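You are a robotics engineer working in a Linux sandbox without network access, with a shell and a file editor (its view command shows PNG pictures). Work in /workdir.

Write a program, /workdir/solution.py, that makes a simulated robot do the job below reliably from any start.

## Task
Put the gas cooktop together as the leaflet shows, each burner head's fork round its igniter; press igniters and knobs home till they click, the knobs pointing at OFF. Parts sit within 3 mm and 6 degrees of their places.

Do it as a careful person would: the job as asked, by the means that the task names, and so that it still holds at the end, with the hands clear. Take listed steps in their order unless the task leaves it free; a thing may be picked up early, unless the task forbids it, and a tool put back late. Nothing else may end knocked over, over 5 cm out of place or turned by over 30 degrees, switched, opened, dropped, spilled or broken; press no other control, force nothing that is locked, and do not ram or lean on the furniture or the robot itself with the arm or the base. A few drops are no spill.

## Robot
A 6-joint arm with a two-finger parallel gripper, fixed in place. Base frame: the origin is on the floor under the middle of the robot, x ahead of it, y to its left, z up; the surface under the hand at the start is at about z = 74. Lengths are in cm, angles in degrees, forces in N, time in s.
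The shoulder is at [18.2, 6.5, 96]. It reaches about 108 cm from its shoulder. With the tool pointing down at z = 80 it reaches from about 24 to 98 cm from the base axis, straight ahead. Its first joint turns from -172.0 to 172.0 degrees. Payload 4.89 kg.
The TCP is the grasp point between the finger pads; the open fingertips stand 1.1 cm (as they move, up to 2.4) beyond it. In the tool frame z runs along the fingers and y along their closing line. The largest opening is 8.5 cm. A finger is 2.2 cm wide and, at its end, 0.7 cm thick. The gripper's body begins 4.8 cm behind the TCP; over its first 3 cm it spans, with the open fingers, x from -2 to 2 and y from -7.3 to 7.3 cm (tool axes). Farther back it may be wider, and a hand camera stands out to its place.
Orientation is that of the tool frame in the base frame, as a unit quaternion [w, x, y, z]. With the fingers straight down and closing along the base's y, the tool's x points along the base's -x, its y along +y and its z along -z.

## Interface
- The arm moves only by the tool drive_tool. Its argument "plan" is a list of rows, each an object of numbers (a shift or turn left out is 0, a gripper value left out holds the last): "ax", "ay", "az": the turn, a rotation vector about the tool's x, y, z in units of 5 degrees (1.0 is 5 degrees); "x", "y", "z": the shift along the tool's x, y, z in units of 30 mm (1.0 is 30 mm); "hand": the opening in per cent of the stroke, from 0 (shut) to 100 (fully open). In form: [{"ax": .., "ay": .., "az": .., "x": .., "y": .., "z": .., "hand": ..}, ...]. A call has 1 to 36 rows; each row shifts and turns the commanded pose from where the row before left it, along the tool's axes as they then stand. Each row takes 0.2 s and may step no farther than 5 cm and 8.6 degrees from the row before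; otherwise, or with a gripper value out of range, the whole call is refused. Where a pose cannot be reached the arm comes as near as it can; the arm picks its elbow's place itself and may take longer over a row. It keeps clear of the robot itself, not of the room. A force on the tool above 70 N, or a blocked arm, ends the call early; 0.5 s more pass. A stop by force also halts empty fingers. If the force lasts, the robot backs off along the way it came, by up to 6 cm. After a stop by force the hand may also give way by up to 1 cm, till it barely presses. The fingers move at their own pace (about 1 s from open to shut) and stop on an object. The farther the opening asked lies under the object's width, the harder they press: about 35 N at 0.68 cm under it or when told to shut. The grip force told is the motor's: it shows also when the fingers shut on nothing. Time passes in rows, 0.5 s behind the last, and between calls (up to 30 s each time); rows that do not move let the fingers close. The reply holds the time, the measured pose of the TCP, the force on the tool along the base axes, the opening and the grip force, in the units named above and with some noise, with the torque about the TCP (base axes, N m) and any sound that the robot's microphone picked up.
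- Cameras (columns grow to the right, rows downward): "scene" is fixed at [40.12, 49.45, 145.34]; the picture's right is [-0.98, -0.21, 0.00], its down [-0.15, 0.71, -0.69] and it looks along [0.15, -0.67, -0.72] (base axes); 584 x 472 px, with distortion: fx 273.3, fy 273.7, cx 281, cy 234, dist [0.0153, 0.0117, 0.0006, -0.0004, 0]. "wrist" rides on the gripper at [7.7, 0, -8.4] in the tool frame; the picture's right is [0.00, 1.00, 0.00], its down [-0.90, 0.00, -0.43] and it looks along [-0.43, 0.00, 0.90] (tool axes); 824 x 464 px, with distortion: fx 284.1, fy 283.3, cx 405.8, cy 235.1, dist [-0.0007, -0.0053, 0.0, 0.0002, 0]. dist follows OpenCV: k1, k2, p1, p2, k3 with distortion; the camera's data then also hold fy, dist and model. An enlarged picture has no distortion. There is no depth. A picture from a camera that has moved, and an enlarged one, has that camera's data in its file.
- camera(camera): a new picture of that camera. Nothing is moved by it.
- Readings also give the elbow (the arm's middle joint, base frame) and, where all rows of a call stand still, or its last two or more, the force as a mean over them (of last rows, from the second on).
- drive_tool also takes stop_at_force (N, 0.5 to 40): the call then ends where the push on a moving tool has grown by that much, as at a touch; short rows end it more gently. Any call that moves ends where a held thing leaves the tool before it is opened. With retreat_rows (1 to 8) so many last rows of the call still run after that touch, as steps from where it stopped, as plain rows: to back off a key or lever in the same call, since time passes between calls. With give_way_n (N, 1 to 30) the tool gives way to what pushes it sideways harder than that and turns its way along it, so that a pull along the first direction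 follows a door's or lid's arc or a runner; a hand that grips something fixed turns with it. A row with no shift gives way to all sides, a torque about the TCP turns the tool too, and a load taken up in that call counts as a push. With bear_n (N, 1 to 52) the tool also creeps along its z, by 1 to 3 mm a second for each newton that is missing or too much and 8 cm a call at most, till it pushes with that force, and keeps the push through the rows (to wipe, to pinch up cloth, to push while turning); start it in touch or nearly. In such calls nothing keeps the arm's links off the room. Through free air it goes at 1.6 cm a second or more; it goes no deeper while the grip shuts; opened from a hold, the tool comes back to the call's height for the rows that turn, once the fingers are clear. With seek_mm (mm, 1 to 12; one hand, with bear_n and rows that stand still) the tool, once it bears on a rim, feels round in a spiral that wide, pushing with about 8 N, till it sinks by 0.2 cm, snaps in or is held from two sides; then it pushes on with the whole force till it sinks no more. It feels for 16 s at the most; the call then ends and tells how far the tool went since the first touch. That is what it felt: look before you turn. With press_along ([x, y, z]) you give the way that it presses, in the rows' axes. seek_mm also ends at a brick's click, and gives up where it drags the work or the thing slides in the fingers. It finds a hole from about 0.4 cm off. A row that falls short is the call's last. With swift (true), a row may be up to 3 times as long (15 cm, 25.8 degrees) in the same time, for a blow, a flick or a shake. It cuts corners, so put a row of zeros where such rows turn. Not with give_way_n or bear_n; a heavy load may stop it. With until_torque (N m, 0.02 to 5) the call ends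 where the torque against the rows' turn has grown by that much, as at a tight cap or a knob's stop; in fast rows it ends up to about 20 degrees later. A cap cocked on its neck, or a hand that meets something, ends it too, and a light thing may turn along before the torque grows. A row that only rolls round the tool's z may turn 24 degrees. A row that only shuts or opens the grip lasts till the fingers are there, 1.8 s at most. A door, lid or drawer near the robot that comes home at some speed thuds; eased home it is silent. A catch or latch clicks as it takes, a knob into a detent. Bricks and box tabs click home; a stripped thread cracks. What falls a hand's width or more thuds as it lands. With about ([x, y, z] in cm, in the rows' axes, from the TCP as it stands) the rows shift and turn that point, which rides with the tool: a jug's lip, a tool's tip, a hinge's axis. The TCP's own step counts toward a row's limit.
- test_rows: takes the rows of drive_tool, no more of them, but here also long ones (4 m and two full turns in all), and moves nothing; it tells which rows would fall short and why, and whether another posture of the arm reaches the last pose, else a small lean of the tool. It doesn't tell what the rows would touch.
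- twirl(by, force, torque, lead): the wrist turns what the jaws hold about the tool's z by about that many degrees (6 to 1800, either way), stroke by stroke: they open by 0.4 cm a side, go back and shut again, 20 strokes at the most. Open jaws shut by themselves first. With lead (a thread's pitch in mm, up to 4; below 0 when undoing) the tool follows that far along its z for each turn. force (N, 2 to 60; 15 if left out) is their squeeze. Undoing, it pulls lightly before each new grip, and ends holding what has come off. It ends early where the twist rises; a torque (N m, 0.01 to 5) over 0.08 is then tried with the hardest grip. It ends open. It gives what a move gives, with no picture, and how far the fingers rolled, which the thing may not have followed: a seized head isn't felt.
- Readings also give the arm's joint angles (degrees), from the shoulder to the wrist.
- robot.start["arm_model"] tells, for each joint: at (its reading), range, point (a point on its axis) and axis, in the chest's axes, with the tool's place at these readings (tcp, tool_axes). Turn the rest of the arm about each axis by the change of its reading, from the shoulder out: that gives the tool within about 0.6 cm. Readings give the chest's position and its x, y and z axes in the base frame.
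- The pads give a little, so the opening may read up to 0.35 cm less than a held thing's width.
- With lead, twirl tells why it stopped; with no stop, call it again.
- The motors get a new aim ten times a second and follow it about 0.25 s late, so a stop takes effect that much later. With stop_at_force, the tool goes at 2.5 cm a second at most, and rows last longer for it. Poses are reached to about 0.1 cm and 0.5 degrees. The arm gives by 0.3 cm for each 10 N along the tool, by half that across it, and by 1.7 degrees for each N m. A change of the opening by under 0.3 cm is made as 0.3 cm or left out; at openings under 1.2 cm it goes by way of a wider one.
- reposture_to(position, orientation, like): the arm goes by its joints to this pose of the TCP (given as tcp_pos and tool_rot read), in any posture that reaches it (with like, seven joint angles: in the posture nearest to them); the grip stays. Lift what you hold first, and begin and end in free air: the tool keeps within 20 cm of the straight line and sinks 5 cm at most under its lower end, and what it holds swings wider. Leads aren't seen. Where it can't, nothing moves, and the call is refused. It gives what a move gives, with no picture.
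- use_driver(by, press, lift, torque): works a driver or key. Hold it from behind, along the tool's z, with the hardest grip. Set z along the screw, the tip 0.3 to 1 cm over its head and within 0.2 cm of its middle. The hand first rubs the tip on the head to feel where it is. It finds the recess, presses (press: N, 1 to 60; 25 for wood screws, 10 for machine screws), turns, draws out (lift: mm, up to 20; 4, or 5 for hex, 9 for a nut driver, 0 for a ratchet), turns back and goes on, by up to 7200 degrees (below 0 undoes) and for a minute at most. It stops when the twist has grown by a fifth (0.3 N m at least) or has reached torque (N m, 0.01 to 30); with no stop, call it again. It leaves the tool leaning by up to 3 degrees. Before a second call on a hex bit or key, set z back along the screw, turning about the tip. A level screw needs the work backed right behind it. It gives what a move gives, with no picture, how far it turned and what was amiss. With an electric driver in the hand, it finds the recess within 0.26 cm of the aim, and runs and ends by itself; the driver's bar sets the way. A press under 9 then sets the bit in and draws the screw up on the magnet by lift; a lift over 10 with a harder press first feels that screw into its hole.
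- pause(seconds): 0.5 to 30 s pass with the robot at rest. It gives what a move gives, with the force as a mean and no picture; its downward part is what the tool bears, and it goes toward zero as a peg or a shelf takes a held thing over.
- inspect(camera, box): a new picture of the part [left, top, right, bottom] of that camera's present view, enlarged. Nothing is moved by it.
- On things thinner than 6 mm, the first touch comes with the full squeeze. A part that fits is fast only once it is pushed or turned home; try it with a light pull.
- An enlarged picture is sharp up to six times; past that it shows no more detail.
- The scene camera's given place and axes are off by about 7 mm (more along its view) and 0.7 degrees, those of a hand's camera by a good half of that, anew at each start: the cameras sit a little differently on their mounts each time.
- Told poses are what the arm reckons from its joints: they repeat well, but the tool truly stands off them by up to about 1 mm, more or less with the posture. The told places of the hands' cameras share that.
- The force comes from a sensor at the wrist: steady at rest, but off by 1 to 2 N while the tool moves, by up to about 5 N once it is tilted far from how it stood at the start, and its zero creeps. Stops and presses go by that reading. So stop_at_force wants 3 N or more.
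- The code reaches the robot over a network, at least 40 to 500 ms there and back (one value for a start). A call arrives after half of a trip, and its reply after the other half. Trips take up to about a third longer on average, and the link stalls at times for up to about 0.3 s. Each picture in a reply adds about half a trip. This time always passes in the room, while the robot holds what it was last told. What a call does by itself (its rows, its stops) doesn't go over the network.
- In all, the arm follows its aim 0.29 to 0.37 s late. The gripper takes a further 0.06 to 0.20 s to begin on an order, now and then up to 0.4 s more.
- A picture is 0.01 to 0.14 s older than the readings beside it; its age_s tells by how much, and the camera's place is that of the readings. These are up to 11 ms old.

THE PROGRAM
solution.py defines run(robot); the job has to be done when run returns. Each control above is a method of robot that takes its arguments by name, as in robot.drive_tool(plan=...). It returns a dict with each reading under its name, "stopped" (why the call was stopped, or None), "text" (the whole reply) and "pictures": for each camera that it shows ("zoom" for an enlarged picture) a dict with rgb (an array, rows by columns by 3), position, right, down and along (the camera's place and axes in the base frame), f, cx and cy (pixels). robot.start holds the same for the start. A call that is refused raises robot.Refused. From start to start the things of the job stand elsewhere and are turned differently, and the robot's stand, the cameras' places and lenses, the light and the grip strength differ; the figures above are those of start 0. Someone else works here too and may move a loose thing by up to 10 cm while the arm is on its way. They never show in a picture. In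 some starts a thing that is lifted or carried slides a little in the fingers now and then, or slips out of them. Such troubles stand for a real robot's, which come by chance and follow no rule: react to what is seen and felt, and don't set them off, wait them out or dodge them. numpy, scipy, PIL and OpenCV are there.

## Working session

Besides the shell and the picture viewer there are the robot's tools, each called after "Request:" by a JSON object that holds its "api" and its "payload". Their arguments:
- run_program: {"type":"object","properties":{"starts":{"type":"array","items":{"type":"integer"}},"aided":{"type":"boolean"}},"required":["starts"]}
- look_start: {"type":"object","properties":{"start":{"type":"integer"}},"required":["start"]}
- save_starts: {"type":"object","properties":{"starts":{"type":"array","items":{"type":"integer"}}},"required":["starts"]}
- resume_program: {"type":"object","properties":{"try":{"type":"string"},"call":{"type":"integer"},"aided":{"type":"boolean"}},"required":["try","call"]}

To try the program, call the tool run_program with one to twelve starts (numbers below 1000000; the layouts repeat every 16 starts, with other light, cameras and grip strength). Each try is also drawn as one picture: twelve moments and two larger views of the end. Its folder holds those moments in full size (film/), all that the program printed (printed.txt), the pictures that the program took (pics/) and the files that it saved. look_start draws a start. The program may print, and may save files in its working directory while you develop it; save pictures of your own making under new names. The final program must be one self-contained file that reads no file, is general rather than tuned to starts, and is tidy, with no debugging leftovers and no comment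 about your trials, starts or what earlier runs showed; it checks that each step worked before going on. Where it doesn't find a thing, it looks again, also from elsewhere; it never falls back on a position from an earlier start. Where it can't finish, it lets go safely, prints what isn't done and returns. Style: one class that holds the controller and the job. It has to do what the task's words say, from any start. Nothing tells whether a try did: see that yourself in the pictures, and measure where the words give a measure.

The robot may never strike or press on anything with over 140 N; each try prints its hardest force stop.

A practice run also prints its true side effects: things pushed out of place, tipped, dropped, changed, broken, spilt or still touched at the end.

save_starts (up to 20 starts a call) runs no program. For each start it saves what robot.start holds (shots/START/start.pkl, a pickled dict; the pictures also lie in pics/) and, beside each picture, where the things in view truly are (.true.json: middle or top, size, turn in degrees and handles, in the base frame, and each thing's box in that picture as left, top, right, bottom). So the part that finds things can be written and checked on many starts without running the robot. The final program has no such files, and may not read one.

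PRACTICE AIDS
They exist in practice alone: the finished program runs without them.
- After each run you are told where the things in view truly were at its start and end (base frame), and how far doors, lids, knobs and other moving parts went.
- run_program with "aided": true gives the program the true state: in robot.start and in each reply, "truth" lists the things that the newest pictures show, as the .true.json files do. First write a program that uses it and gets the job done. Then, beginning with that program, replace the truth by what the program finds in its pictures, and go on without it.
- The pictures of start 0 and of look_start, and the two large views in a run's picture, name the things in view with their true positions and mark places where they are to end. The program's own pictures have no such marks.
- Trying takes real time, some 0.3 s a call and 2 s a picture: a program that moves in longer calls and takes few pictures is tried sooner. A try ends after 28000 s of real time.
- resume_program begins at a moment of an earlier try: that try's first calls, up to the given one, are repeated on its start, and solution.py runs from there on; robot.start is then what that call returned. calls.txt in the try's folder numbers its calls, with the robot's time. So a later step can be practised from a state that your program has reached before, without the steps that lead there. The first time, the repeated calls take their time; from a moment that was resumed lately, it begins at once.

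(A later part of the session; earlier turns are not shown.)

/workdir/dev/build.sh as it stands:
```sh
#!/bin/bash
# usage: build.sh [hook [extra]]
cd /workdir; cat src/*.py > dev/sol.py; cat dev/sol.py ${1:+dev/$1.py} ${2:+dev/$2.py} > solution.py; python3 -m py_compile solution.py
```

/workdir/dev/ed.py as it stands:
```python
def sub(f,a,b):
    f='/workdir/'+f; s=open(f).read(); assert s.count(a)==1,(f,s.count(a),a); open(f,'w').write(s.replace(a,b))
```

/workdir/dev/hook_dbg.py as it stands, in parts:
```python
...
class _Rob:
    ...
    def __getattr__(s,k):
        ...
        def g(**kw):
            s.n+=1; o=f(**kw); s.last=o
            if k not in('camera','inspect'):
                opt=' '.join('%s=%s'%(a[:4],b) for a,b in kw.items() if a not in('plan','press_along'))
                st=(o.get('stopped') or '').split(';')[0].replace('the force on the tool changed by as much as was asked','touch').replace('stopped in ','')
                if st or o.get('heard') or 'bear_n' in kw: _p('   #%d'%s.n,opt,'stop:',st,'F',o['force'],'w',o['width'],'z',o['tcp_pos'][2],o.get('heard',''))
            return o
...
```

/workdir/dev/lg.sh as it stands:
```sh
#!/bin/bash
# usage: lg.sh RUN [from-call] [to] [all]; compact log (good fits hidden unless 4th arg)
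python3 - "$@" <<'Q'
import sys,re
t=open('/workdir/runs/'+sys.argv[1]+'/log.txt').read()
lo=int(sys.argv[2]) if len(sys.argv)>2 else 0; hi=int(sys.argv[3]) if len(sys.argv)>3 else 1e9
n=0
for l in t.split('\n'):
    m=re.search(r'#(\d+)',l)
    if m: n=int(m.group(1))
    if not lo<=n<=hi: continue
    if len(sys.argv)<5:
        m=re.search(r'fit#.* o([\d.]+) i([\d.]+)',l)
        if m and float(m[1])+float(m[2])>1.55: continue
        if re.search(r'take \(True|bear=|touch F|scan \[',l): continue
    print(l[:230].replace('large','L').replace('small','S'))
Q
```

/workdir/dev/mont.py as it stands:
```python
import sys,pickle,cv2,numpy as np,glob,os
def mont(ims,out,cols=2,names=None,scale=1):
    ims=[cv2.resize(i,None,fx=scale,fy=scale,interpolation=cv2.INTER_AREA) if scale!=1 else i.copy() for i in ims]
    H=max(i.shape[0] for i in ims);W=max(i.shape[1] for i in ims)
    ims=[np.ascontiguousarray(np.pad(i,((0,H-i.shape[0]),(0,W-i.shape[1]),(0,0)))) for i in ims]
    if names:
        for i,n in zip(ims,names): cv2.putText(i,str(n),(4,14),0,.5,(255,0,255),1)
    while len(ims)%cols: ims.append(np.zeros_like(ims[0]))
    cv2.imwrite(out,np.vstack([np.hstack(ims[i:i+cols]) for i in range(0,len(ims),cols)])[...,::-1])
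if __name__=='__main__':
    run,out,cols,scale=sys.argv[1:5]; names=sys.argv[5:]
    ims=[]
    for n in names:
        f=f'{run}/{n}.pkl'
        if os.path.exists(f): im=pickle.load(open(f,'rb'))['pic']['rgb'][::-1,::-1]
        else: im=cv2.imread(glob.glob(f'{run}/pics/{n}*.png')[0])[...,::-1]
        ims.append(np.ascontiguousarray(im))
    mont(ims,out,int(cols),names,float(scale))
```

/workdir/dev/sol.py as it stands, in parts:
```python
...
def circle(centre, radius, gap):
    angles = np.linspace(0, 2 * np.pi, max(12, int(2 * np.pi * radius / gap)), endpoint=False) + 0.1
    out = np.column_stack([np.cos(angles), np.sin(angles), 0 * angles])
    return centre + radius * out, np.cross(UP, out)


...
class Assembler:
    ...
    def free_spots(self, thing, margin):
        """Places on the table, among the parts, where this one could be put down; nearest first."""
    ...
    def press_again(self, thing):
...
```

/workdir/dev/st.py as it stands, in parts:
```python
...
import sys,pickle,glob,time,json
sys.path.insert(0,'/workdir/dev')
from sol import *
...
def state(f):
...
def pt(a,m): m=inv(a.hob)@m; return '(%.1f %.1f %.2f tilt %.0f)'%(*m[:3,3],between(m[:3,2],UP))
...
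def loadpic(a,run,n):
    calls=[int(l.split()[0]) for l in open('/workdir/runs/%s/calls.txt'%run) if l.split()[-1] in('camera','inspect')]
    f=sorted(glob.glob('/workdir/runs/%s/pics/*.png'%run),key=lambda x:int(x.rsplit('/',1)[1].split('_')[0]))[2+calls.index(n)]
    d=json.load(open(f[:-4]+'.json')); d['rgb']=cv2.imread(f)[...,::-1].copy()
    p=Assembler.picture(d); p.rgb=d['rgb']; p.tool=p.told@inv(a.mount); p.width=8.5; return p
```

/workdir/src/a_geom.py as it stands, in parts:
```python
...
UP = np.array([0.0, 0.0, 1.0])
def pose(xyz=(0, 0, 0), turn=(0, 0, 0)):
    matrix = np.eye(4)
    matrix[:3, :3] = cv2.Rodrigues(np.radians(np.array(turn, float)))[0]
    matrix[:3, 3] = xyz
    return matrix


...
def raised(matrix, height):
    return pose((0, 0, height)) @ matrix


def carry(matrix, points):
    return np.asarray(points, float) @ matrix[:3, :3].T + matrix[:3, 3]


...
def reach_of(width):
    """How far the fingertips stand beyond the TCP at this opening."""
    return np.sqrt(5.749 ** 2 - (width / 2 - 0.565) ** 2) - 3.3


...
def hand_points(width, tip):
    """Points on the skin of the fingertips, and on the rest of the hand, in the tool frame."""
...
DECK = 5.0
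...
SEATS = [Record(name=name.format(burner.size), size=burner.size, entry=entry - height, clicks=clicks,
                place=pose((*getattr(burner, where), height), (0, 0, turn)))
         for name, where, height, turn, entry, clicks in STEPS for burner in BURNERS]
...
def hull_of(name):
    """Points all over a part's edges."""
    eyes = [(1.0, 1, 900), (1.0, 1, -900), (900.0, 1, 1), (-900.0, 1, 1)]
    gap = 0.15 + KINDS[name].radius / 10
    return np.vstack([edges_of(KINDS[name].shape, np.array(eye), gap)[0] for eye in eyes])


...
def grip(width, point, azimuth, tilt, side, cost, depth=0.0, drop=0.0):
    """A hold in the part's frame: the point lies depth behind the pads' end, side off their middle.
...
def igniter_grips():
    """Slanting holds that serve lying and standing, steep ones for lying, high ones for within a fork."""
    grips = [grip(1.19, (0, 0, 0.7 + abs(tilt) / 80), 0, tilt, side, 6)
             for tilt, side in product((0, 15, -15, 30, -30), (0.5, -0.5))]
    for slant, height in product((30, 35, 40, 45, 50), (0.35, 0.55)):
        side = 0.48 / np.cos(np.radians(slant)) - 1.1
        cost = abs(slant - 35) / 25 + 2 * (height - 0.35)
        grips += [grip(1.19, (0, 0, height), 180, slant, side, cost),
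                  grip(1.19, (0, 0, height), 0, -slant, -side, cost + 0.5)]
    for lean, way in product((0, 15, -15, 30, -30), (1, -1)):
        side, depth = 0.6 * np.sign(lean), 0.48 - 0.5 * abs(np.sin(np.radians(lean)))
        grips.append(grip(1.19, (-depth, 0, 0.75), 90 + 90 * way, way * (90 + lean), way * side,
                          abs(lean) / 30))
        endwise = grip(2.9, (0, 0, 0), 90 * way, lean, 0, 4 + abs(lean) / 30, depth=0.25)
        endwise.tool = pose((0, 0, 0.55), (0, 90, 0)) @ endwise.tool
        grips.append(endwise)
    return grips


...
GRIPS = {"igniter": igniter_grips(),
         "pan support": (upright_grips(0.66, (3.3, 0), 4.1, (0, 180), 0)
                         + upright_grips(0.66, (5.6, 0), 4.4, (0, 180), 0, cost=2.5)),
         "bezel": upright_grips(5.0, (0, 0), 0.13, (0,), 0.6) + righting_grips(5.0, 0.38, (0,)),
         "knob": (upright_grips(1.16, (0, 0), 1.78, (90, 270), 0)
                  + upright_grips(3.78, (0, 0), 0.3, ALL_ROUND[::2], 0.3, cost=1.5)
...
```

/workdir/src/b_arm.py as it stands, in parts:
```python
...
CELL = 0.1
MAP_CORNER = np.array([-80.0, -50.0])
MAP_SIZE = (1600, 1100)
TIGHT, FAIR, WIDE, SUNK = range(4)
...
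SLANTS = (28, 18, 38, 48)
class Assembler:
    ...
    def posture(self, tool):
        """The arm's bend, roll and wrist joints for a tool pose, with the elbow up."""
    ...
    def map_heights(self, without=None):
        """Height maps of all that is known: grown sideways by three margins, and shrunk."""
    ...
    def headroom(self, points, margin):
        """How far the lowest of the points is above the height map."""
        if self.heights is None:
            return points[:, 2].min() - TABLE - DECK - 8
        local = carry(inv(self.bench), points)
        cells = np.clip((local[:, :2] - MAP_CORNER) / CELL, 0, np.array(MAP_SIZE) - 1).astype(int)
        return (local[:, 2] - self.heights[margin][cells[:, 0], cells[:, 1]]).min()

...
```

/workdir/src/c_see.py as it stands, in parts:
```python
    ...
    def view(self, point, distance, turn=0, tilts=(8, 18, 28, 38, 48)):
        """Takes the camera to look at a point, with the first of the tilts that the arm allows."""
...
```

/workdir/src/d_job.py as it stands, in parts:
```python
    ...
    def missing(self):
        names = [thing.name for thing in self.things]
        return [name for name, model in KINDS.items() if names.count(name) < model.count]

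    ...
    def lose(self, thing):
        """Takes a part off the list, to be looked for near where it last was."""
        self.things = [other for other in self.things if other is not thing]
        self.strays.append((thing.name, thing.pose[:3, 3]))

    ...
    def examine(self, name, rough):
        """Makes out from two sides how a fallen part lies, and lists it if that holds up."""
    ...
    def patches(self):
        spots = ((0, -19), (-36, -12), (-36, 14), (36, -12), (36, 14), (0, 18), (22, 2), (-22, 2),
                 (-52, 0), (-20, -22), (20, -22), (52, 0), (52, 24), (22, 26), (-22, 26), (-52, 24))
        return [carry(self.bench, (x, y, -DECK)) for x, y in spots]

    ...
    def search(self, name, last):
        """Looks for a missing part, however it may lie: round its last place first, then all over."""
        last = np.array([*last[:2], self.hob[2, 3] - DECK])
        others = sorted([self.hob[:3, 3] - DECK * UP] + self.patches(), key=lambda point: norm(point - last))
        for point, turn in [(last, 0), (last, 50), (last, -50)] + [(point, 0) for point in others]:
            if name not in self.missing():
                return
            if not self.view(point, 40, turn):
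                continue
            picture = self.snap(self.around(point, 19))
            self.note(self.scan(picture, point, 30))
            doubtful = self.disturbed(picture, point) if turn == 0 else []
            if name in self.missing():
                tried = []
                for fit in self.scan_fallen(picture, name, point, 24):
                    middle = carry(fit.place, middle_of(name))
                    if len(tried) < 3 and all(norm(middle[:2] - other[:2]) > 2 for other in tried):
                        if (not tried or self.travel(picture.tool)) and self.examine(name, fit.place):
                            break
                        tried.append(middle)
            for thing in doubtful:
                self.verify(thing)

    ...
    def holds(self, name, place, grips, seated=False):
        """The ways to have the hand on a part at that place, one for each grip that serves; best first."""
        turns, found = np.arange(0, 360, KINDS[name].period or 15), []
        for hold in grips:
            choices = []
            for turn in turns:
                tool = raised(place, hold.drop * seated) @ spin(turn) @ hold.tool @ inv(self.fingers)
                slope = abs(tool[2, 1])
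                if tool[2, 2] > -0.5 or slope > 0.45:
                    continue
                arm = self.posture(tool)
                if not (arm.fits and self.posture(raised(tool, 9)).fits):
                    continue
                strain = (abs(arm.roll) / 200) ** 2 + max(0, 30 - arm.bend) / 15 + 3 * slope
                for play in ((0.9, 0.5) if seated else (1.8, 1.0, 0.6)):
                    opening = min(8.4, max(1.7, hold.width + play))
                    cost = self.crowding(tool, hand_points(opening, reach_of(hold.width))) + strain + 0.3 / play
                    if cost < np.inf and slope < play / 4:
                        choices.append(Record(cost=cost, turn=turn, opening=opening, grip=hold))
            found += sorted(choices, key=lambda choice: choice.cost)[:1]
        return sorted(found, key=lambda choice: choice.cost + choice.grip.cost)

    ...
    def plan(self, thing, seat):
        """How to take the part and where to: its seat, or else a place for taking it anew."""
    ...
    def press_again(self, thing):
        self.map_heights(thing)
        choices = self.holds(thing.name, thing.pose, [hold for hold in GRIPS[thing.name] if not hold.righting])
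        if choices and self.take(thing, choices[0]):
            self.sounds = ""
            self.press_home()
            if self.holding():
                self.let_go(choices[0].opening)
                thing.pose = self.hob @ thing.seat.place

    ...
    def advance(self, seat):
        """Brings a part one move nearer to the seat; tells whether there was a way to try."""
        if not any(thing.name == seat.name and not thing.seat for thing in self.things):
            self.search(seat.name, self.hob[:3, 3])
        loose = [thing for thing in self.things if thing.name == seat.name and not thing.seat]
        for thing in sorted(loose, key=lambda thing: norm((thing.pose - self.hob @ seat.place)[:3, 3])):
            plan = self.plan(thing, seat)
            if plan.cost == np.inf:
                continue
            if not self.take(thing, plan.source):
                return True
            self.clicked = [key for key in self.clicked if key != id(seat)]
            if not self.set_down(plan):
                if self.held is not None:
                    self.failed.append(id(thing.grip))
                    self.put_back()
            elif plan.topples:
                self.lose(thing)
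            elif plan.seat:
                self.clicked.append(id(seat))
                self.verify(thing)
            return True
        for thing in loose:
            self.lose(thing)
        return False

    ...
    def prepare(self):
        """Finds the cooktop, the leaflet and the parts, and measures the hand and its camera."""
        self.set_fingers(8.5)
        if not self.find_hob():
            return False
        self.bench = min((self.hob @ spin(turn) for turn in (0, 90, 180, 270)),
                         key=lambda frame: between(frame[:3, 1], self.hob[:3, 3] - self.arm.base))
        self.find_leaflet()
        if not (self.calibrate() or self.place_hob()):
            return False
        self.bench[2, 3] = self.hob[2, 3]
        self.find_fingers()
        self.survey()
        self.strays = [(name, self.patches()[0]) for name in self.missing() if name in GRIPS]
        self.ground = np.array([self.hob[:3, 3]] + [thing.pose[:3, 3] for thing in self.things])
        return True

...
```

View /workdir/v/m.png

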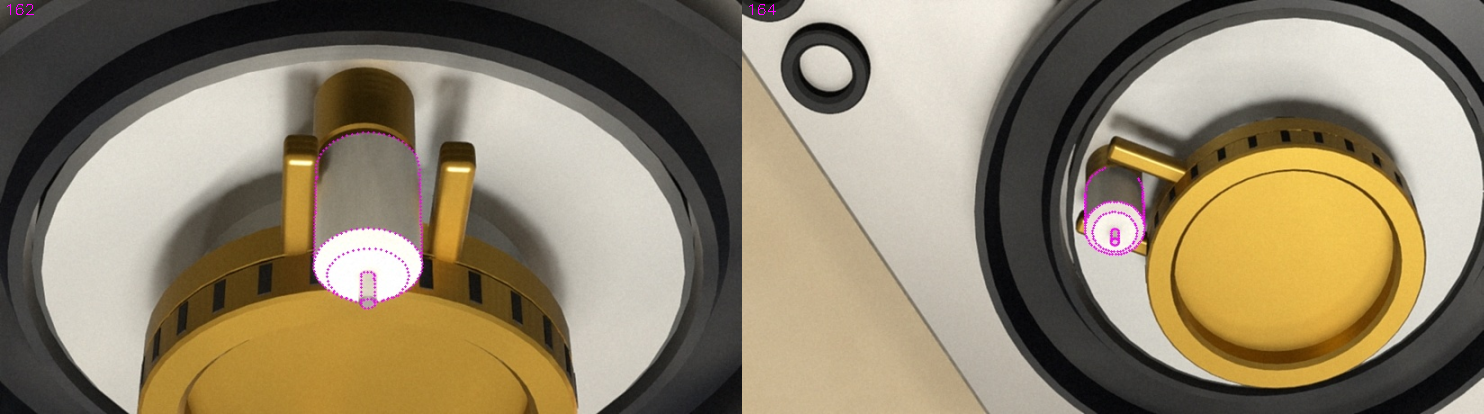

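```bash
cd /workdir && python3 - <<'E'
import sys; sys.path.insert(0,'/workdir/dev')
from ed import sub
sub('src/a_geom.py','0.7 + abs(tilt) / 80','0.9 + abs(tilt) / 80')
sub('src/d_job.py','''                if not (arm.fits and self.posture(raised(tool, 9)).fits):
                    continue
''','''                shut = carry(tool @ self.fingers, hand_points(hold.width, reach_of(hold.width))[0])
                if not (arm.fits and self.posture(raised(tool, 9)).fits) or self.headroom(shut, TIGHT) < 0:
                    continue
''')
sub('src/d_job.py','''        choices = self.holds(thing.name, thing.pose, [hold for hold in GRIPS[thing.name] if not hold.righting])
''','''        grips = [hold for hold in GRIPS[thing.name] if not hold.righting]
        choices = self.holds(thing.name, raised(thing.pose, -0.3), grips)
''')
# strays keep the whole pose
sub('src/d_job.py','self.strays.append((thing.name, thing.pose[:3, 3]))','self.strays.append((thing.name, thing.pose))')
sub('src/d_job.py','''        """Looks for a missing part, however it may lie: round its last place first, then all over."""
        last = np.array([*last[:2], self.hob[2, 3] - DECK])
''','''        """Looks for a missing part, however it may lie: at and round its last pose first, then all over."""
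        self.map_heights()
        if (name in self.missing() and abs(self.headroom(carry(last, hull_of(name)), TIGHT) + 0.5) < 1
                and self.view(last[:3, 3], 32, 0, SLANTS) and self.examine(name, last)):
            return
        last = np.array([*last[:2, 3], self.hob[2, 3] - DECK])
''')
sub('src/d_job.py','self.search(seat.name, self.hob[:3, 3])','self.search(seat.name, self.hob @ seat.place)')
sub('src/d_job.py','[(name, self.patches()[0]) for name','[(name, pose(self.patches()[0] + 10 * UP)) for name')
sub('dev/hook_dbg.py',"                if st or o.get('heard') or 'bear_n' in kw:","                if st or o.get('heard') or 'bear_n' in kw or (kw.get('plan',[{}])[0].get('hand')==0 and o['width']<0.3):")
E
dev/build.sh hook_dbg x_res
cat > dev/t10.py <<'E'
# planner regression on recorded plan states
from st import *
for f in sorted(glob.glob('/workdir/runs/017_start*/plan*.pkl')):
    a,d,_=state(f); t=a.things[d['thing']]; t0=time.time(); r=a.plan(t,SEATS[d['seat']])
    print(f[14:],t.name,'cost %.1f'%r.cost,'' if r.cost==np.inf else ('seat' if r.seat else 'stage',r.source.grip.tilt),'%.1fs'%(time.time()-t0))
E
cd dev; python3 t10.py > /tmp/a.txt; grep -h " plan " ../runs/017_start2/log.txt ../runs/017_start4/log.txt | sed 's/.*cost/cost/' | cut -c1-40 > /tmp/b.txt; paste /tmp/a.txt /tmp/b.txt | cut -c12-
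```

```text
plan041.pkl large drip ring cost 0.5 ('seat', 0) 0.7s	cost 0.5 w1.9 tilt 0->0 open 3.7 seat 
plan058.pkl small drip ring cost 1.4 ('seat', 0) 0.7s	cost 1.4 w1.9 tilt 0->0 open 3.7 seat 
plan075.pkl igniter cost 1.5 ('seat', 40) 0.4s	cost 1.5 w1.2 tilt 50->40 open 1.8 seat 
plan095.pkl igniter cost 2.9 ('stage', 90) 1.3s	cost 2.9 w1.2 tilt 0->0 open 3.0 STAGE (
plan110.pkl igniter cost 0.9 ('seat', 35) 0.4s	cost 0.9 w1.2 tilt 55->35 open 3.0 seat 
plan130.pkl large burner head cost 2.7 ('seat', 30) 0.7s	cost 2.7 w5.8 tilt 30->30 open 7.6 seat 
plan159.pkl small burner head cost 0.8 ('seat', 0) 0.2s	cost 0.8 w4.8 tilt 0->0 open 6.6 seat 
plan176.pkl large flame cap cost 0.5 ('seat', 0) 0.3s	cost 0.5 w5.8 tilt 0->0 open 7.6 seat 
plan193.pkl small flame cap cost 0.6 ('seat', 0) 0.4s	cost 0.6 w4.8 tilt 0->0 open 6.6 seat 
plan210.pkl pan support cost 3.7 ('seat', 40) 0.6s	cost 3.7 w0.7 tilt 40->40 open 2.5 seat 
plan232.pkl pan support cost 0.9 ('seat', 0) 0.2s	cost 0.9 w0.7 tilt 21->0 open 2.5 seat 
plan249.pkl pan support cost 0.5 ('seat', 0) 0.2s	cost 0.5 w0.7 tilt 0->0 open 2.5 seat 
plan266.pkl bezel cost 0.6 ('seat', 0) 0.3s	cost 0.6 w5.0 tilt 0->0 open 6.8 seat 
plan283.pkl bezel cost 0.5 ('seat', 0) 0.4s	cost 0.5 w5.0 tilt 0->0 open 6.8 seat 
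plan300.pkl knob cost 0.5 ('seat', 0) 0.3s	cost 0.5 w1.2 tilt 0->0 open 3.0 seat 
plan321.pkl knob cost 1.9 ('seat', -10) 0.3s	cost 1.9 w1.2 tilt 10->10 open 3.0 seat 
plan039.pkl large drip ring cost 0.6 ('seat', 0) 0.4s	cost 0.6 w1.9 tilt 0->0 open 3.7 seat 
plan056.pkl small drip ring cost 1.4 ('seat', 0) 0.6s	cost 1.4 w1.9 tilt 0->0 open 3.7 seat 
plan073.pkl igniter cost 2.9 ('stage', 90) 1.3s	cost 2.9 w1.2 tilt 0->0 open 3.0 STAGE (
plan088.pkl igniter cost 0.7 ('seat', 35) 0.5s	cost 0.7 w1.2 tilt 55->35 open 3.0 seat 
plan108.pkl igniter cost 2.7 ('stage', 90) 2.2s	cost 2.7 w1.2 tilt 0->0 open 2.2 STAGE (
plan123.pkl igniter cost 0.8 ('seat', 35) 0.4s	cost 0.8 w1.2 tilt 55->35 open 3.0 seat 
plan147.pkl large burner head cost 2.6 ('seat', 20) 0.4s	cost 2.6 w5.8 tilt 20->20 open 6.4 seat 
plan164.pkl small burner head cost 0.7 ('seat', 0) 0.2s	cost 0.7 w4.8 tilt 0->0 open 6.6 seat 
plan181.pkl large flame cap cost 0.5 ('seat', 0) 0.3s	cost 0.5 w5.8 tilt 0->0 open 7.6 seat 
plan198.pkl small flame cap cost 1.9 ('seat', 20) 0.2s	cost 1.9 w4.8 tilt 20->20 open 6.6 seat 
plan215.pkl pan support cost 0.5 ('seat', 0) 0.2s	cost 0.5 w0.7 tilt 0->0 open 2.5 seat 
plan232.pkl pan support cost 5.3 ('stage', 40) 1.3s	cost 5.3 w0.7 tilt 40->40 open 2.5 STAGE
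plan248.pkl pan support cost 0.6 ('seat', 0) 0.1s	cost 0.6 w0.7 tilt 0->0 open 2.5 seat 
plan265.pkl bezel cost 1.2 ('seat', 10) 0.3s	cost 1.2 w5.0 tilt 10->10 open 6.8 seat 
plan282.pkl bezel cost 1.5 ('seat', 10) 0.3s	cost 1.5 w5.0 tilt 10->10 open 6.8 seat 
plan299.pkl knob cost 1.3 ('seat', 10) 0.3s	cost 1.3 w1.2 tilt 10->10 open 3.0 seat 
plan322.pkl knob cost 1.4 ('seat', 10) 0.2s	cost 1.4 w1.2 tilt 10->10 open 3.0 seat 
```

Request:
{"api": "resume_program", "payload": {"try": "017_start2", "call": 159}}

```text
start 2: the program ran to its end; ended at 413 s after 38 calls; force stops 0; side effects: none; picture: runs/019_start2/film.png
truly, at the start (base frame, cm): two-burner cooktop body middle [70.0, -35.9, 77.6], turned -135.0 degrees; large drip ring middle [85.9, -1.3, 74.6], turned -33.0 degrees; large burner head middle [102.5, -27.4, 75.0], turned -7.0 degrees; large flame cap middle [91.4, -22.6, 74.7], turned 142.0 degrees; pan support middle [109.5, -13.8, 76.7], turned 133.0 degrees; chrome bezel middle [81.6, -15.8, 74.4], turned -131.0 degrees; small drip ring middle [31.5, -56.6, 74.6], turned 118.0 degrees; small burner head middle [61.6, -61.3, 75.0], turned 117.0 degrees; small flame cap middle [52.1, -51.0, 74.7], turned -49.0 degrees; pan support middle [54.1, -74.4, 76.7], turned -148.0 degrees; chrome bezel middle [44.3, -36.3, 74.4], turned 175.0 degrees; gas knob middle [72.4, -7.6, 75.5], turned -68.0 degrees; white igniter middle [49.3, -31.2, 74.6], turned 141.0 degrees; gas knob middle [42.8, -49.8, 75.5], turned 36.0 degrees; white igniter middle [51.8, -24.0, 74.6], turned -100.0 degrees; igniter holder middle [57.8, -23.7, 74.8], turned -135.0 degrees
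truly, at the end (base frame, cm): two-burner cooktop body middle [70.0, -35.9, 77.6], turned -135.0 degrees; large drip ring middle [78.4, -32.8, 79.6], turned -64.0 degrees; large burner head middle [78.5, -33.4, 81.0], turned -93.0 degrees; large flame cap middle [91.4, -22.6, 74.7], turned 142.0 degrees; pan support middle [109.5, -13.8, 76.7], turned 133.0 degrees; chrome bezel middle [81.6, -15.8, 74.4], turned -131.0 degrees; small drip ring middle [66.8, -44.4, 79.6], turned 149.0 degrees; small burner head middle [61.5, -61.4, 75.0], turned 116.0 degrees; small flame cap middle [52.1, -51.0, 74.7], turned -49.0 degrees; pan support middle [54.1, -74.4, 76.7], turned -148.0 degrees; chrome bezel middle [44.3, -36.3, 74.4], turned 175.0 degrees; gas knob middle [72.4, -7.6, 75.5], turned -68.0 degrees; white igniter middle [66.8, -47.6, 81.4], turned -121.0 degrees; gas knob middle [42.8, -49.8, 75.5], turned 36.0 degrees; white igniter middle [78.4, -36.5, 81.4], turned -138.0 degrees; igniter holder middle [57.8, -23.7, 74.8], turned -135.0 degrees
```

```bash
cd /workdir && dev/lg.sh 019_start2 0 999 all; cat runs/019_start2/printed.txt
```

```text
   fit#162 igniter d=(0.07 -0.05 0.20|-0.3 0.4 0.0) o0.99 i1.00 s1.00 
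#167 take (True, 'w', 1.16) 
   #168 bear=14 stop:  F [-1.8, 2.1, 14.2] w 1.16 z 83.78 snap
#173 press_again igniter snap 
#173 plan S burner head at (24.0 12.6 -4.96 tilt 0) cost 0.8 w4.8 tilt 0->0 open 6.6 seat 
   fit#175 S burner head d=(-0.00 0.02 0.06|0.0 0.0 -0.6) o1.00 i0.97 s1.00 
#180 take (True, 'w', 4.76) 
   fit#182 hob d=(-0.04 -0.01 0.02|0.0 0.0 0.0) o1.00 i0.85 s0.39 
   fit#183 S burner head d=(0.11 -0.06 -0.04|0.0 -0.0 0.3) o1.00 i0.96 s1.00 
   #186 stop=4 stop: row 21: touch F [-0.3, -0.2, 0.2] w 4.76 z 83.05 
#186 lower (False, '(0.01 0.06 0.01|0.3 0.3 -0.3)', 'Fz', 0.2) 
#187 set_down False 
   fit#189 S burner head d=(0.02 -0.01 0.01|-0.3 -0.3 0.1) o1.00 i0.92 s1.00 
#192 lower (True, '(-0.00 0.06 -0.03|0.3 0.3 -0.4)', 'Fz', 2.7) 
#195 put_back  
#195 advance ==== S S burner head True open 9 t=409 cpu=3 
```

```bash
cd /workdir
dev/build.sh hook_dbg
```

```text
(no output)
```

Request:
{"api": "run_program", "payload": {"starts": [7,9,14,15]}}

```text
start 7: the program ran to its end; ended at 214 s after 105 calls; force stops 0; side effects: none; picture: runs/020_start7/film.png
truly, at the start (base frame, cm): two-burner cooktop body middle [70.0, -21.8, 77.6], turned -135.0 degrees; large drip ring middle [96.1, 17.9, 74.6], turned 8.0 degrees; large burner head middle [98.4, -14.0, 75.0], turned -165.0 degrees; large flame cap middle [92.2, -7.1, 74.7], turned 134.0 degrees; pan support middle [107.9, 0.7, 76.7], turned 145.0 degrees; chrome bezel middle [81.5, 0.4, 74.4], turned -102.0 degrees; small drip ring middle [33.6, -33.5, 74.6], turned -25.0 degrees; small burner head middle [57.7, -41.0, 75.0], turned 129.0 degrees; small flame cap middle [69.3, -60.7, 74.7], turned -20.0 degrees; pan support middle [46.3, -52.1, 76.7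], turned -138.0 degrees; chrome bezel middle [51.4, -34.1, 74.4], turned 145.0 degrees; gas knob middle [74.3, 4.2, 75.5], turned -77.0 degrees; white igniter middle [54.7, -8.5, 74.6], turned 6.0 degrees; gas knob middle [45.5, -20.0, 75.5], turned 74.0 degrees; white igniter middle [51.2, -16.4, 74.6], turned -78.0 degrees
truly, at the end (base frame, cm): two-burner cooktop body middle [70.0, -21.8, 77.6], turned -135.0 degrees; large drip ring middle [78.5, -18.6, 79.6], turned -24.0 degrees; large burner head middle [98.4, -14.0, 75.0], turned -165.0 degrees; large flame cap middle [92.2, -7.1, 74.7], turned 134.0 degrees; pan support middle [107.9, 0.7, 76.7], turned 145.0 degrees; chrome bezel middle [81.5, 0.4, 74.4], turned -102.0 degrees; small drip ring middle [66.9, -30.2, 79.6], turned 6.0 degrees; small burner head middle [57.7, -41.0, 75.0], turned 129.0 degrees; small flame cap middle [69.3, -60.7, 74.7], turned -20.0 degrees; pan support middle [46.3, -52.1, 76.7], turned -138.0 degrees; chrome bezel middle [51.4, -34.1, 74.4], turned 145.0 degrees; gas knob middle [74.3, 4.2, 75.5], turned -77.0 degrees; white igniter middle [54.7, -8.5, 74.6], turned 6.0 degrees; gas knob middle [45.5, -20.0, 75.5], turned 74.0 degrees; white igniter middle [78.4, -22.3, 81.4], turned -153.0 degrees; igniter holder middle [57.8, -9.5, 74.8], turned -135.0 degrees
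Not done: the igniter for the small burner.
Not done: the large burner head for the large burner.
Not done: the small burner head for the small burner.
Not done: the large flame cap for the large burner.
Not done: the small flame cap for the small burner.
Not done: the pan support for the large burner.
Not done: the pan support for the small burner.
Not done: the bezel for the large burner.
Not done: the bezel for the small burner.
Not done: the knob for the large burner.
Not done: the knob for the small burner.

start 9: the program ran to its end; ended at 582 s after 336 calls; force stops 0; side effects: none; picture: runs/020_start9/film.png
truly, at the start (base frame, cm): two-burner cooktop body middle [70.0, -28.8, 77.6], turned -135.0 degrees; large drip ring middle [96.5, 5.8, 74.6], turned -102.0 degrees; large burner head middle [76.0, 4.1, 75.0], turned -79.0 degrees; large flame cap middle [82.2, -7.4, 74.7], turned -107.0 degrees; pan support middle [111.6, -15.1, 76.7], turned -100.0 degrees; chrome bezel middle [93.9, -31.9, 74.4], turned 106.0 degrees; small drip ring middle [40.7, -58.3, 74.6], turned 128.0 degrees; small burner head middle [61.3, -55.9, 75.0], turned -71.0 degrees; small flame cap middle [52.5, -44.4, 74.7], turned 93.0 degrees; pan support middle [54.6, -69.7, 76.7], turned 126.0 degrees; chrome bezel middle [32.7, -44.7, 74.4], turned -159.0 degrees; gas knob middle [66.0, -8.9, 75.5], turned -112.0 degrees; white igniter middle [52.7, -14.9, 74.6], turned -150.0 degrees; gas knob middle [39.3, -35.3, 75.5], turned 61.0 degrees; white igniter middle [48.9, -27.7, 74.6], turned -173.0 degrees; igniter holder middle [57.8, -16.6, 74.8], turned -135.0 degrees
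truly, at the end (base frame, cm): two-burner cooktop body middle [70.0, -28.9, 77.6], turned -135.0 degrees; large drip ring middle [78.3, -25.7, 79.6], turned -133.0 degrees; large burner head middle [78.4, -26.4, 81.0], turned -90.0 degrees; large flame cap middle [78.3, -25.8, 82.1], turned -167.0 degrees; pan support middle [78.3, -25.7, 81.7], turned -135.0 degrees; chrome bezel middle [69.9, -17.2, 79.4], turned 121.0 degrees; small drip ring middle [66.8, -37.3, 79.6], turned 156.0 degrees; small burner head middle [66.8, -38.0, 81.0], turned -90.0 degrees; small flame cap middle [66.8, -37.3, 82.1], turned 153.0 degrees; pan support middle [66.8, -37.4, 81.7], turned 135.0 degrees; chrome bezel middle [58.4, -28.9, 79.4], turned -129.0 degrees; gas knob middle [69.9, -17.2, 81.4], turned -136.0 degrees; white igniter middle [78.4, -29.4, 81.4], turned -152.0 degrees; gas knob middle [58.3, -28.8, 81.4], turned -135.0 degrees; white igniter middle [66.8, -40.5, 81.4], turned -107.0 degrees; igniter holder middle [57.8, -16.6, 74.8], turned -135.0 degrees
truly, parts that move: red mailer right inner wall turns from 90 (shut) to 0 (open) degrees: 0 at the start, 0 to 0 on the way, 0 at the end

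start 14: the program ran to its end; ended at 780 s after 413 calls; force stops 0; side effects: none; picture: runs/020_start14/film.png
truly, at the start (base frame, cm): two-burner cooktop body middle [76.5, -23.7, 77.6], turned -127.0 degrees; large drip ring middle [95.7, 14.0, 74.6], turned 116.0 degrees; large burner head middle [102.9, -12.6, 75.0], turned 175.0 degrees; large flame cap middle [91.5, -3.4, 74.7], turned -128.0 degrees; pan support middle [110.0, 2.3, 76.7], turned 43.0 degrees; chrome bezel middle [85.5, 1.2, 74.4], turned 129.0 degrees; small drip ring middle [46.9, -39.3, 74.6], turned 62.0 degrees; small burner head middle [68.4, -50.6, 75.0], turned -66.0 degrees; small flame cap middle [62.3, -43.3, 74.7], turned 111.0 degrees; pan support middle [64.9, -69.2, 76.7], turned 81.0 degrees; chrome bezel middle [52.9, -18.6, 74.4], turned -42.0 degrees; gas knob middle [81.6, 9.1, 75.5], turned 165.0 degrees; white igniter middle [71.2, -2.8, 74.6], turned 83.0 degrees; gas knob middle [43.2, -25.8, 75.5], turned 146.0 degrees; white igniter middle [64.9, -2.4, 74.6], turned 9.0 degrees; igniter holder middle [64.8, -9.5, 74.8], turned -135.0 degrees
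truly, at the end (base frame, cm): two-burner cooktop body middle [76.5, -23.7, 77.6], turned -127.0 degrees; large drip ring middle [84.5, -19.3, 79.6], turned 111.0 degrees; large burner head middle [84.6, -20.0, 81.0], turned -84.0 degrees; large flame cap middle [84.6, -19.4, 82.1], turned -172.0 degrees; pan support middle [84.4, -19.3, 81.7], turned -37.0 degrees; chrome bezel middle [74.7, -12.1, 79.4], turned 122.0 degrees; small drip ring middle [74.7, -32.5, 79.6], turned 87.0 degrees; small burner head middle [74.7, -33.1, 81.0], turned -82.0 degrees; small flame cap middle [74.6, -32.5, 82.1], turned 165.0 degrees; pan support middle [74.6, -32.5, 81.7], turned 143.0 degrees; chrome bezel middle [64.9, -25.4, 79.4], turned -49.0 degrees; gas knob middle [74.8, -12.2, 81.4], turned -128.0 degrees; white igniter middle [84.9, -23.1, 81.4], turned -65.0 degrees; gas knob middle [65.0, -25.3, 81.4], turned -127.0 degrees; white igniter middle [75.1, -35.7, 81.4], turned -113.0 degrees; igniter holder middle [64.8, -9.5, 74.8], turned -135.0 degrees

start 15: the program ran to its end; ended at 222 s after 108 calls; force stops 0; side effects: none; picture: runs/020_start15/film.png
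truly, at the start (base frame, cm): two-burner cooktop body middle [72.4, -24.5, 77.6], turned -134.0 degrees; large drip ring middle [87.2, 19.1, 74.6], turned 135.0 degrees; large burner head middle [94.1, -5.2, 75.0], turned -155.0 degrees; large flame cap middle [73.2, 4.3, 74.7], turned 179.0 degrees; pan support middle [108.3, 5.5, 76.7], turned 126.0 degrees; chrome bezel middle [64.4, -0.6, 74.4], turned 90.0 degrees; small drip ring middle [30.1, -45.1, 74.6], turned -146.0 degrees; small burner head middle [60.2, -49.6, 75.0], turned 72.0 degrees; small flame cap middle [57.2, -41.7, 74.7], turned 44.0 degrees; pan support middle [47.5, -65.8, 76.7], turned 163.0 degrees; chrome bezel middle [42.6, -39.4, 74.4], turned 112.0 degrees; gas knob middle [78.0, 10.6, 75.5], turned -59.0 degrees; white igniter middle [57.9, -4.8, 74.6], turned -148.0 degrees; gas knob middle [40.1, -29.8, 75.5], turned -25.0 degrees; white igniter middle [66.3, -8.5, 74.6], turned -92.0 degrees; igniter holder middle [57.8, -9.6, 74.8], turned -135.0 degrees
truly, at the end (base frame, cm): two-burner cooktop body middle [72.4, -24.5, 77.6], turned -134.0 degrees; large drip ring middle [80.9, -21.3, 79.6], turned 106.0 degrees; large burner head middle [94.1, -5.2, 75.0], turned -155.0 degrees; large flame cap middle [73.2, 4.3, 74.7], turned 179.0 degrees; pan support middle [108.3, 5.5, 76.7], turned 126.0 degrees; chrome bezel middle [64.4, -0.6, 74.4], turned 90.0 degrees; small drip ring middle [69.4, -32.9, 79.6], turned -101.0 degrees; small burner head middle [60.2, -49.6, 75.0], turned 72.0 degrees; small flame cap middle [57.2, -41.7, 74.7], turned 44.0 degrees; pan support middle [47.5, -65.8, 76.7], turned 163.0 degrees; chrome bezel middle [42.6, -39.4, 74.4], turned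 112.0 degrees; gas knob middle [78.0, 10.6, 75.5], turned -59.0 degrees; white igniter middle [57.9, -4.8, 74.6], turned -148.0 degrees; gas knob middle [40.1, -29.8, 75.5], turned -25.0 degrees; white igniter middle [80.9, -25.0, 81.4], turned -147.0 degrees; gas cooktop leaflet middle [87.8, -49.3, 87.3], turned -140.0 degrees
truly, parts that move: red mailer right inner wall turns from 90 (shut) to 0 (open) degrees: 0 at the start, 0 to 0 on the way, 0 at the end
Not done: the igniter for the small burner.
Not done: the large burner head for the large burner.
Not done: the small burner head for the small burner.
Not done: the large flame cap for the large burner.
Not done: the small flame cap for the small burner.
Not done: the pan support for the large burner.
Not done: the pan support for the small burner.
Not done: the bezel for the large burner.
Not done: the bezel for the small burner.
Not done: the knob for the large burner.
Not done: the knob for the small burner.
```

```bash
cd /workdir; cat > dev/lgs.sh <<'E'
#!/bin/bash
/workdir/dev/lg.sh "$@" | grep -v "====\|lower (True\|plan .*seat $\|find_\|calibrate (True\|hob d=\|? d="
E
chmod +x dev/lgs.sh; dev/lg.sh 020_start7 | grep -v "lower (True"; echo; dev/lgs.sh 020_start15
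```

```text
#3 find_hob True 
#5 find_leaflet ['(0.84 23.82 -5.00|-28.0 -0.5 2.2)'] 
#15 calibrate (True, '(70.20 -21.98 78.99|-0.0 -0.0 -135.0)', '(0.18 0.54 -0.03|0.1 -0.1 -0.2)') 
#16 find_fingers (-0.10 -0.11 -0.02|0.0 0.0 -0.0) 
   fit#20 S flame cap d=(0.04 0.03 0.02|0.0 0.0 0.0) o0.70 i0.44 s1.00 
   fit#21 bezel d=(0.06 0.01 0.00|0.0 0.0 0.0) o0.29 i0.27 s0.92 
   fit#21 S flame cap d=(0.18 0.05 0.00|0.0 0.0 0.0) o0.25 i0.31 s0.81 
   fit#28 S flame cap d=(0.01 0.03 0.03|0.0 0.0 0.0) o0.94 i0.48 s1.00 
   fit#29 S drip ring d=(0.04 0.00 0.01|0.0 0.0 0.0) o0.35 i0.31 s1.00 
   fit#32 S burner head d=(-0.06 0.03 0.03|0.0 0.0 4.9) o0.70 i0.45 s1.00 
   fit#36 L burner head d=(-0.18 -0.20 0.01|0.0 0.0 -4.3) o0.52 i0.43 s0.77 
   fit#40 bezel d=(0.01 0.04 0.00|0.0 0.0 0.0) o0.50 i0.32 s1.00 
#41 survey missing [] [30s]
#41 plan L drip ring at (-46.6 -9.7 -5.00 tilt 0) cost 0.5 w1.9 tilt 0->0 open 3.7 seat 
#58 advance ==== L L drip ring True open 13 t=113 cpu=36 
#58 plan S drip ring at (34.0 -17.6 -4.99 tilt 0) cost 1.4 w1.9 tilt 0->0 open 3.7 seat 
#75 advance ==== S S drip ring True open 12 t=145 cpu=38 
#75 plan igniter at (1.0 -20.0 -4.41 tilt 90) cost inf  
#75 plan igniter at (9.8 -16.8 -4.41 tilt 90) cost 1.4 w1.2 tilt 55->35 open 3.0 seat 
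#95 advance ==== L igniter True open 11 t=182 cpu=39 
#95 plan igniter at (1.0 -20.0 -4.41 tilt 90) cost inf  
#95 lose LOST igniter at (1.0 -20.0 -4.41 tilt 90) 
#95 advance ==== S igniter False open 11 t=182 cpu=40 
#97 attitudes ['(1.0 -20.0 -4.35 tilt 90)', '(0.7 -19.8 -4.66 tilt 107)', '(1.0 -20.1 -4.40 tilt 79)', '(1.0 -19.9 -5.02 tilt 70)', '(0.8 -19.9 -4.14 tilt 129)', '(1.0 -20.1 -3.93 tilt 168)', '(1.0 -20.1 -4.13 tilt 158)'] [3s]
#99 triangulate (1.9, 4.1, '(1.0 -20.0 -4.33 tilt 90)') [3s]
#99 examine ('(1.0 -20.0 -4.40 tilt 90)', 'flat', '') [7s]
#99 search igniter missing [] [7s]
#99 plan igniter at (1.0 -20.0 -4.40 tilt 90) cost inf  
#99 lose LOST igniter at (1.0 -20.0 -4.40 tilt 90) 
#99 advance ==== S igniter False open 11 t=192 cpu=47 
#101 attitudes ['(1.0 -20.0 -4.40 tilt 90)', '(1.1 -20.1 -4.34 tilt 76)', '(0.6 -19.7 -4.82 tilt 114)', '(1.1 -20.2 -3.96 tilt 143)', '(1.1 -20.2 -4.04 tilt 134)', '(1.0 -19.9 -5.09 tilt 69)', '(1.0 -20.1 -4.12 tilt 162)'] [3s]
#103 triangulate (1.9, 4.0, '(1.0 -20.0 -4.38 tilt 89)') 
#103 examine ('(1.0 -20.0 -4.40 tilt 90)', 'flat', '') [6s]
#103 search igniter missing [] [6s]
#103 plan igniter at (1.0 -20.0 -4.40 tilt 90) cost inf  
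#103 lose LOST igniter at (1.0 -20.0 -4.40 tilt 90) 
#103 advance ==== S igniter False open 11 t=206 cpu=54 


   fit#30 S burner head d=(-0.04 -0.00 0.02|0.0 0.0 -0.8) o0.74 i0.50 s1.00 
#41 survey missing [] [31s]
#98 plan igniter at (-3.4 -24.5 -4.40 tilt 90) cost inf  
#98 lose LOST igniter at (-3.4 -24.5 -4.40 tilt 90) 
#100 attitudes ['(-3.4 -24.5 -4.35 tilt 90)', '(-3.4 -24.6 -3.99 tilt 102)', '(-3.1 -24.7 -3.95 tilt 112)', '(-3.5 -24.3 -4.75 tilt 50)', '(-2.9 -24.8 -3.68 tilt 125)', '(-2.9 -25.0 -4.03 tilt 148)', '(-3.2 -24.5 -4.70 tilt 156)']
#102 triangulate (1.94, 3.6, '(-3.4 -24.5 -4.36 tilt 90)') [3s]
#102 examine ('(-3.4 -24.5 -4.40 tilt 90)', 'flat', '') [6s]
#102 search igniter missing [] [6s]
#102 plan igniter at (-3.4 -24.5 -4.40 tilt 90) cost inf  
#102 lose LOST igniter at (-3.4 -24.5 -4.40 tilt 90) 
#104 attitudes ['(-3.4 -24.5 -4.37 tilt 90)', '(-3.3 -24.6 -3.99 tilt 102)', '(-3.4 -24.7 -3.89 tilt 112)', '(-2.9 -24.9 -3.65 tilt 126)', '(-2.8 -25.1 -3.74 tilt 149)'] [3s]
#106 triangulate (1.93, 3.6, '(-3.4 -24.5 -4.39 tilt 90)') 
#106 examine ('(-3.4 -24.5 -4.40 tilt 90)', 'flat', '') [5s]
#106 search igniter missing [] [5s]
#106 plan igniter at (-3.4 -24.5 -4.40 tilt 90) cost inf  
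#106 lose LOST igniter at (-3.4 -24.5 -4.40 tilt 90) 
```

```bash
cd /workdir/dev && cat > t11.py <<'E'
from st import *
ims=[]
for f in sys.argv[1:]:
    a,d,_=state('/workdir/runs/'+f); t=a.things[d['thing']]; seat=SEATS[d['seat']]
    a.map_heights(t)
    src=a.holds(t.name,t.pose,GRIPS[t.name]); tg=a.holds(t.name,a.hob@seat.place,[h for h in GRIPS[t.name] if not h.righting],True)
    print(f,t.name,pt(a,t.pose),'sources',[(round(s.cost,1),s.grip.width,s.grip.tilt,s.opening) for s in src[:8]],'targets',len(tg),'spots',len(a.free_spots(t,1.5)))
    H=a.heights[TIGHT].copy(); im=cv2.applyColorMap(np.clip((H+5)*25,0,255).astype(np.uint8).T[::-1].copy(),cv2.COLORMAP_VIRIDIS)[...,::-1].copy()
    px=lambda p:(int((carry(inv(a.bench),p)[0]-MAP_CORNER[0])/CELL),int(MAP_SIZE[1]-(carry(inv(a.bench),p)[1]-MAP_CORNER[1])/CELL))
    for p in carry(t.pose,hull_of(t.name)): cv2.circle(im,px(p),1,(255,255,255),-1)
    for s in a.free_spots(t,1.5): cv2.circle(im,px(s),6,(255,0,0),2)
    cv2.circle(im,px(a.arm.base),10,(255,0,255),2)
    ims.append(im[450:950,250:1350])
mont(ims,'/workdir/v/m.png',1)
E
python3 t11.py 020_start7/plan095.pkl 020_start15/plan098.pkl
```

```text
020_start7/plan095.pkl igniter (1.0 -20.0 -4.41 tilt 90) sources [] targets 30 spots 18
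020_start15/plan098.pkl igniter (-3.4 -24.5 -4.40 tilt 90) sources [] targets 30 spots 25
```

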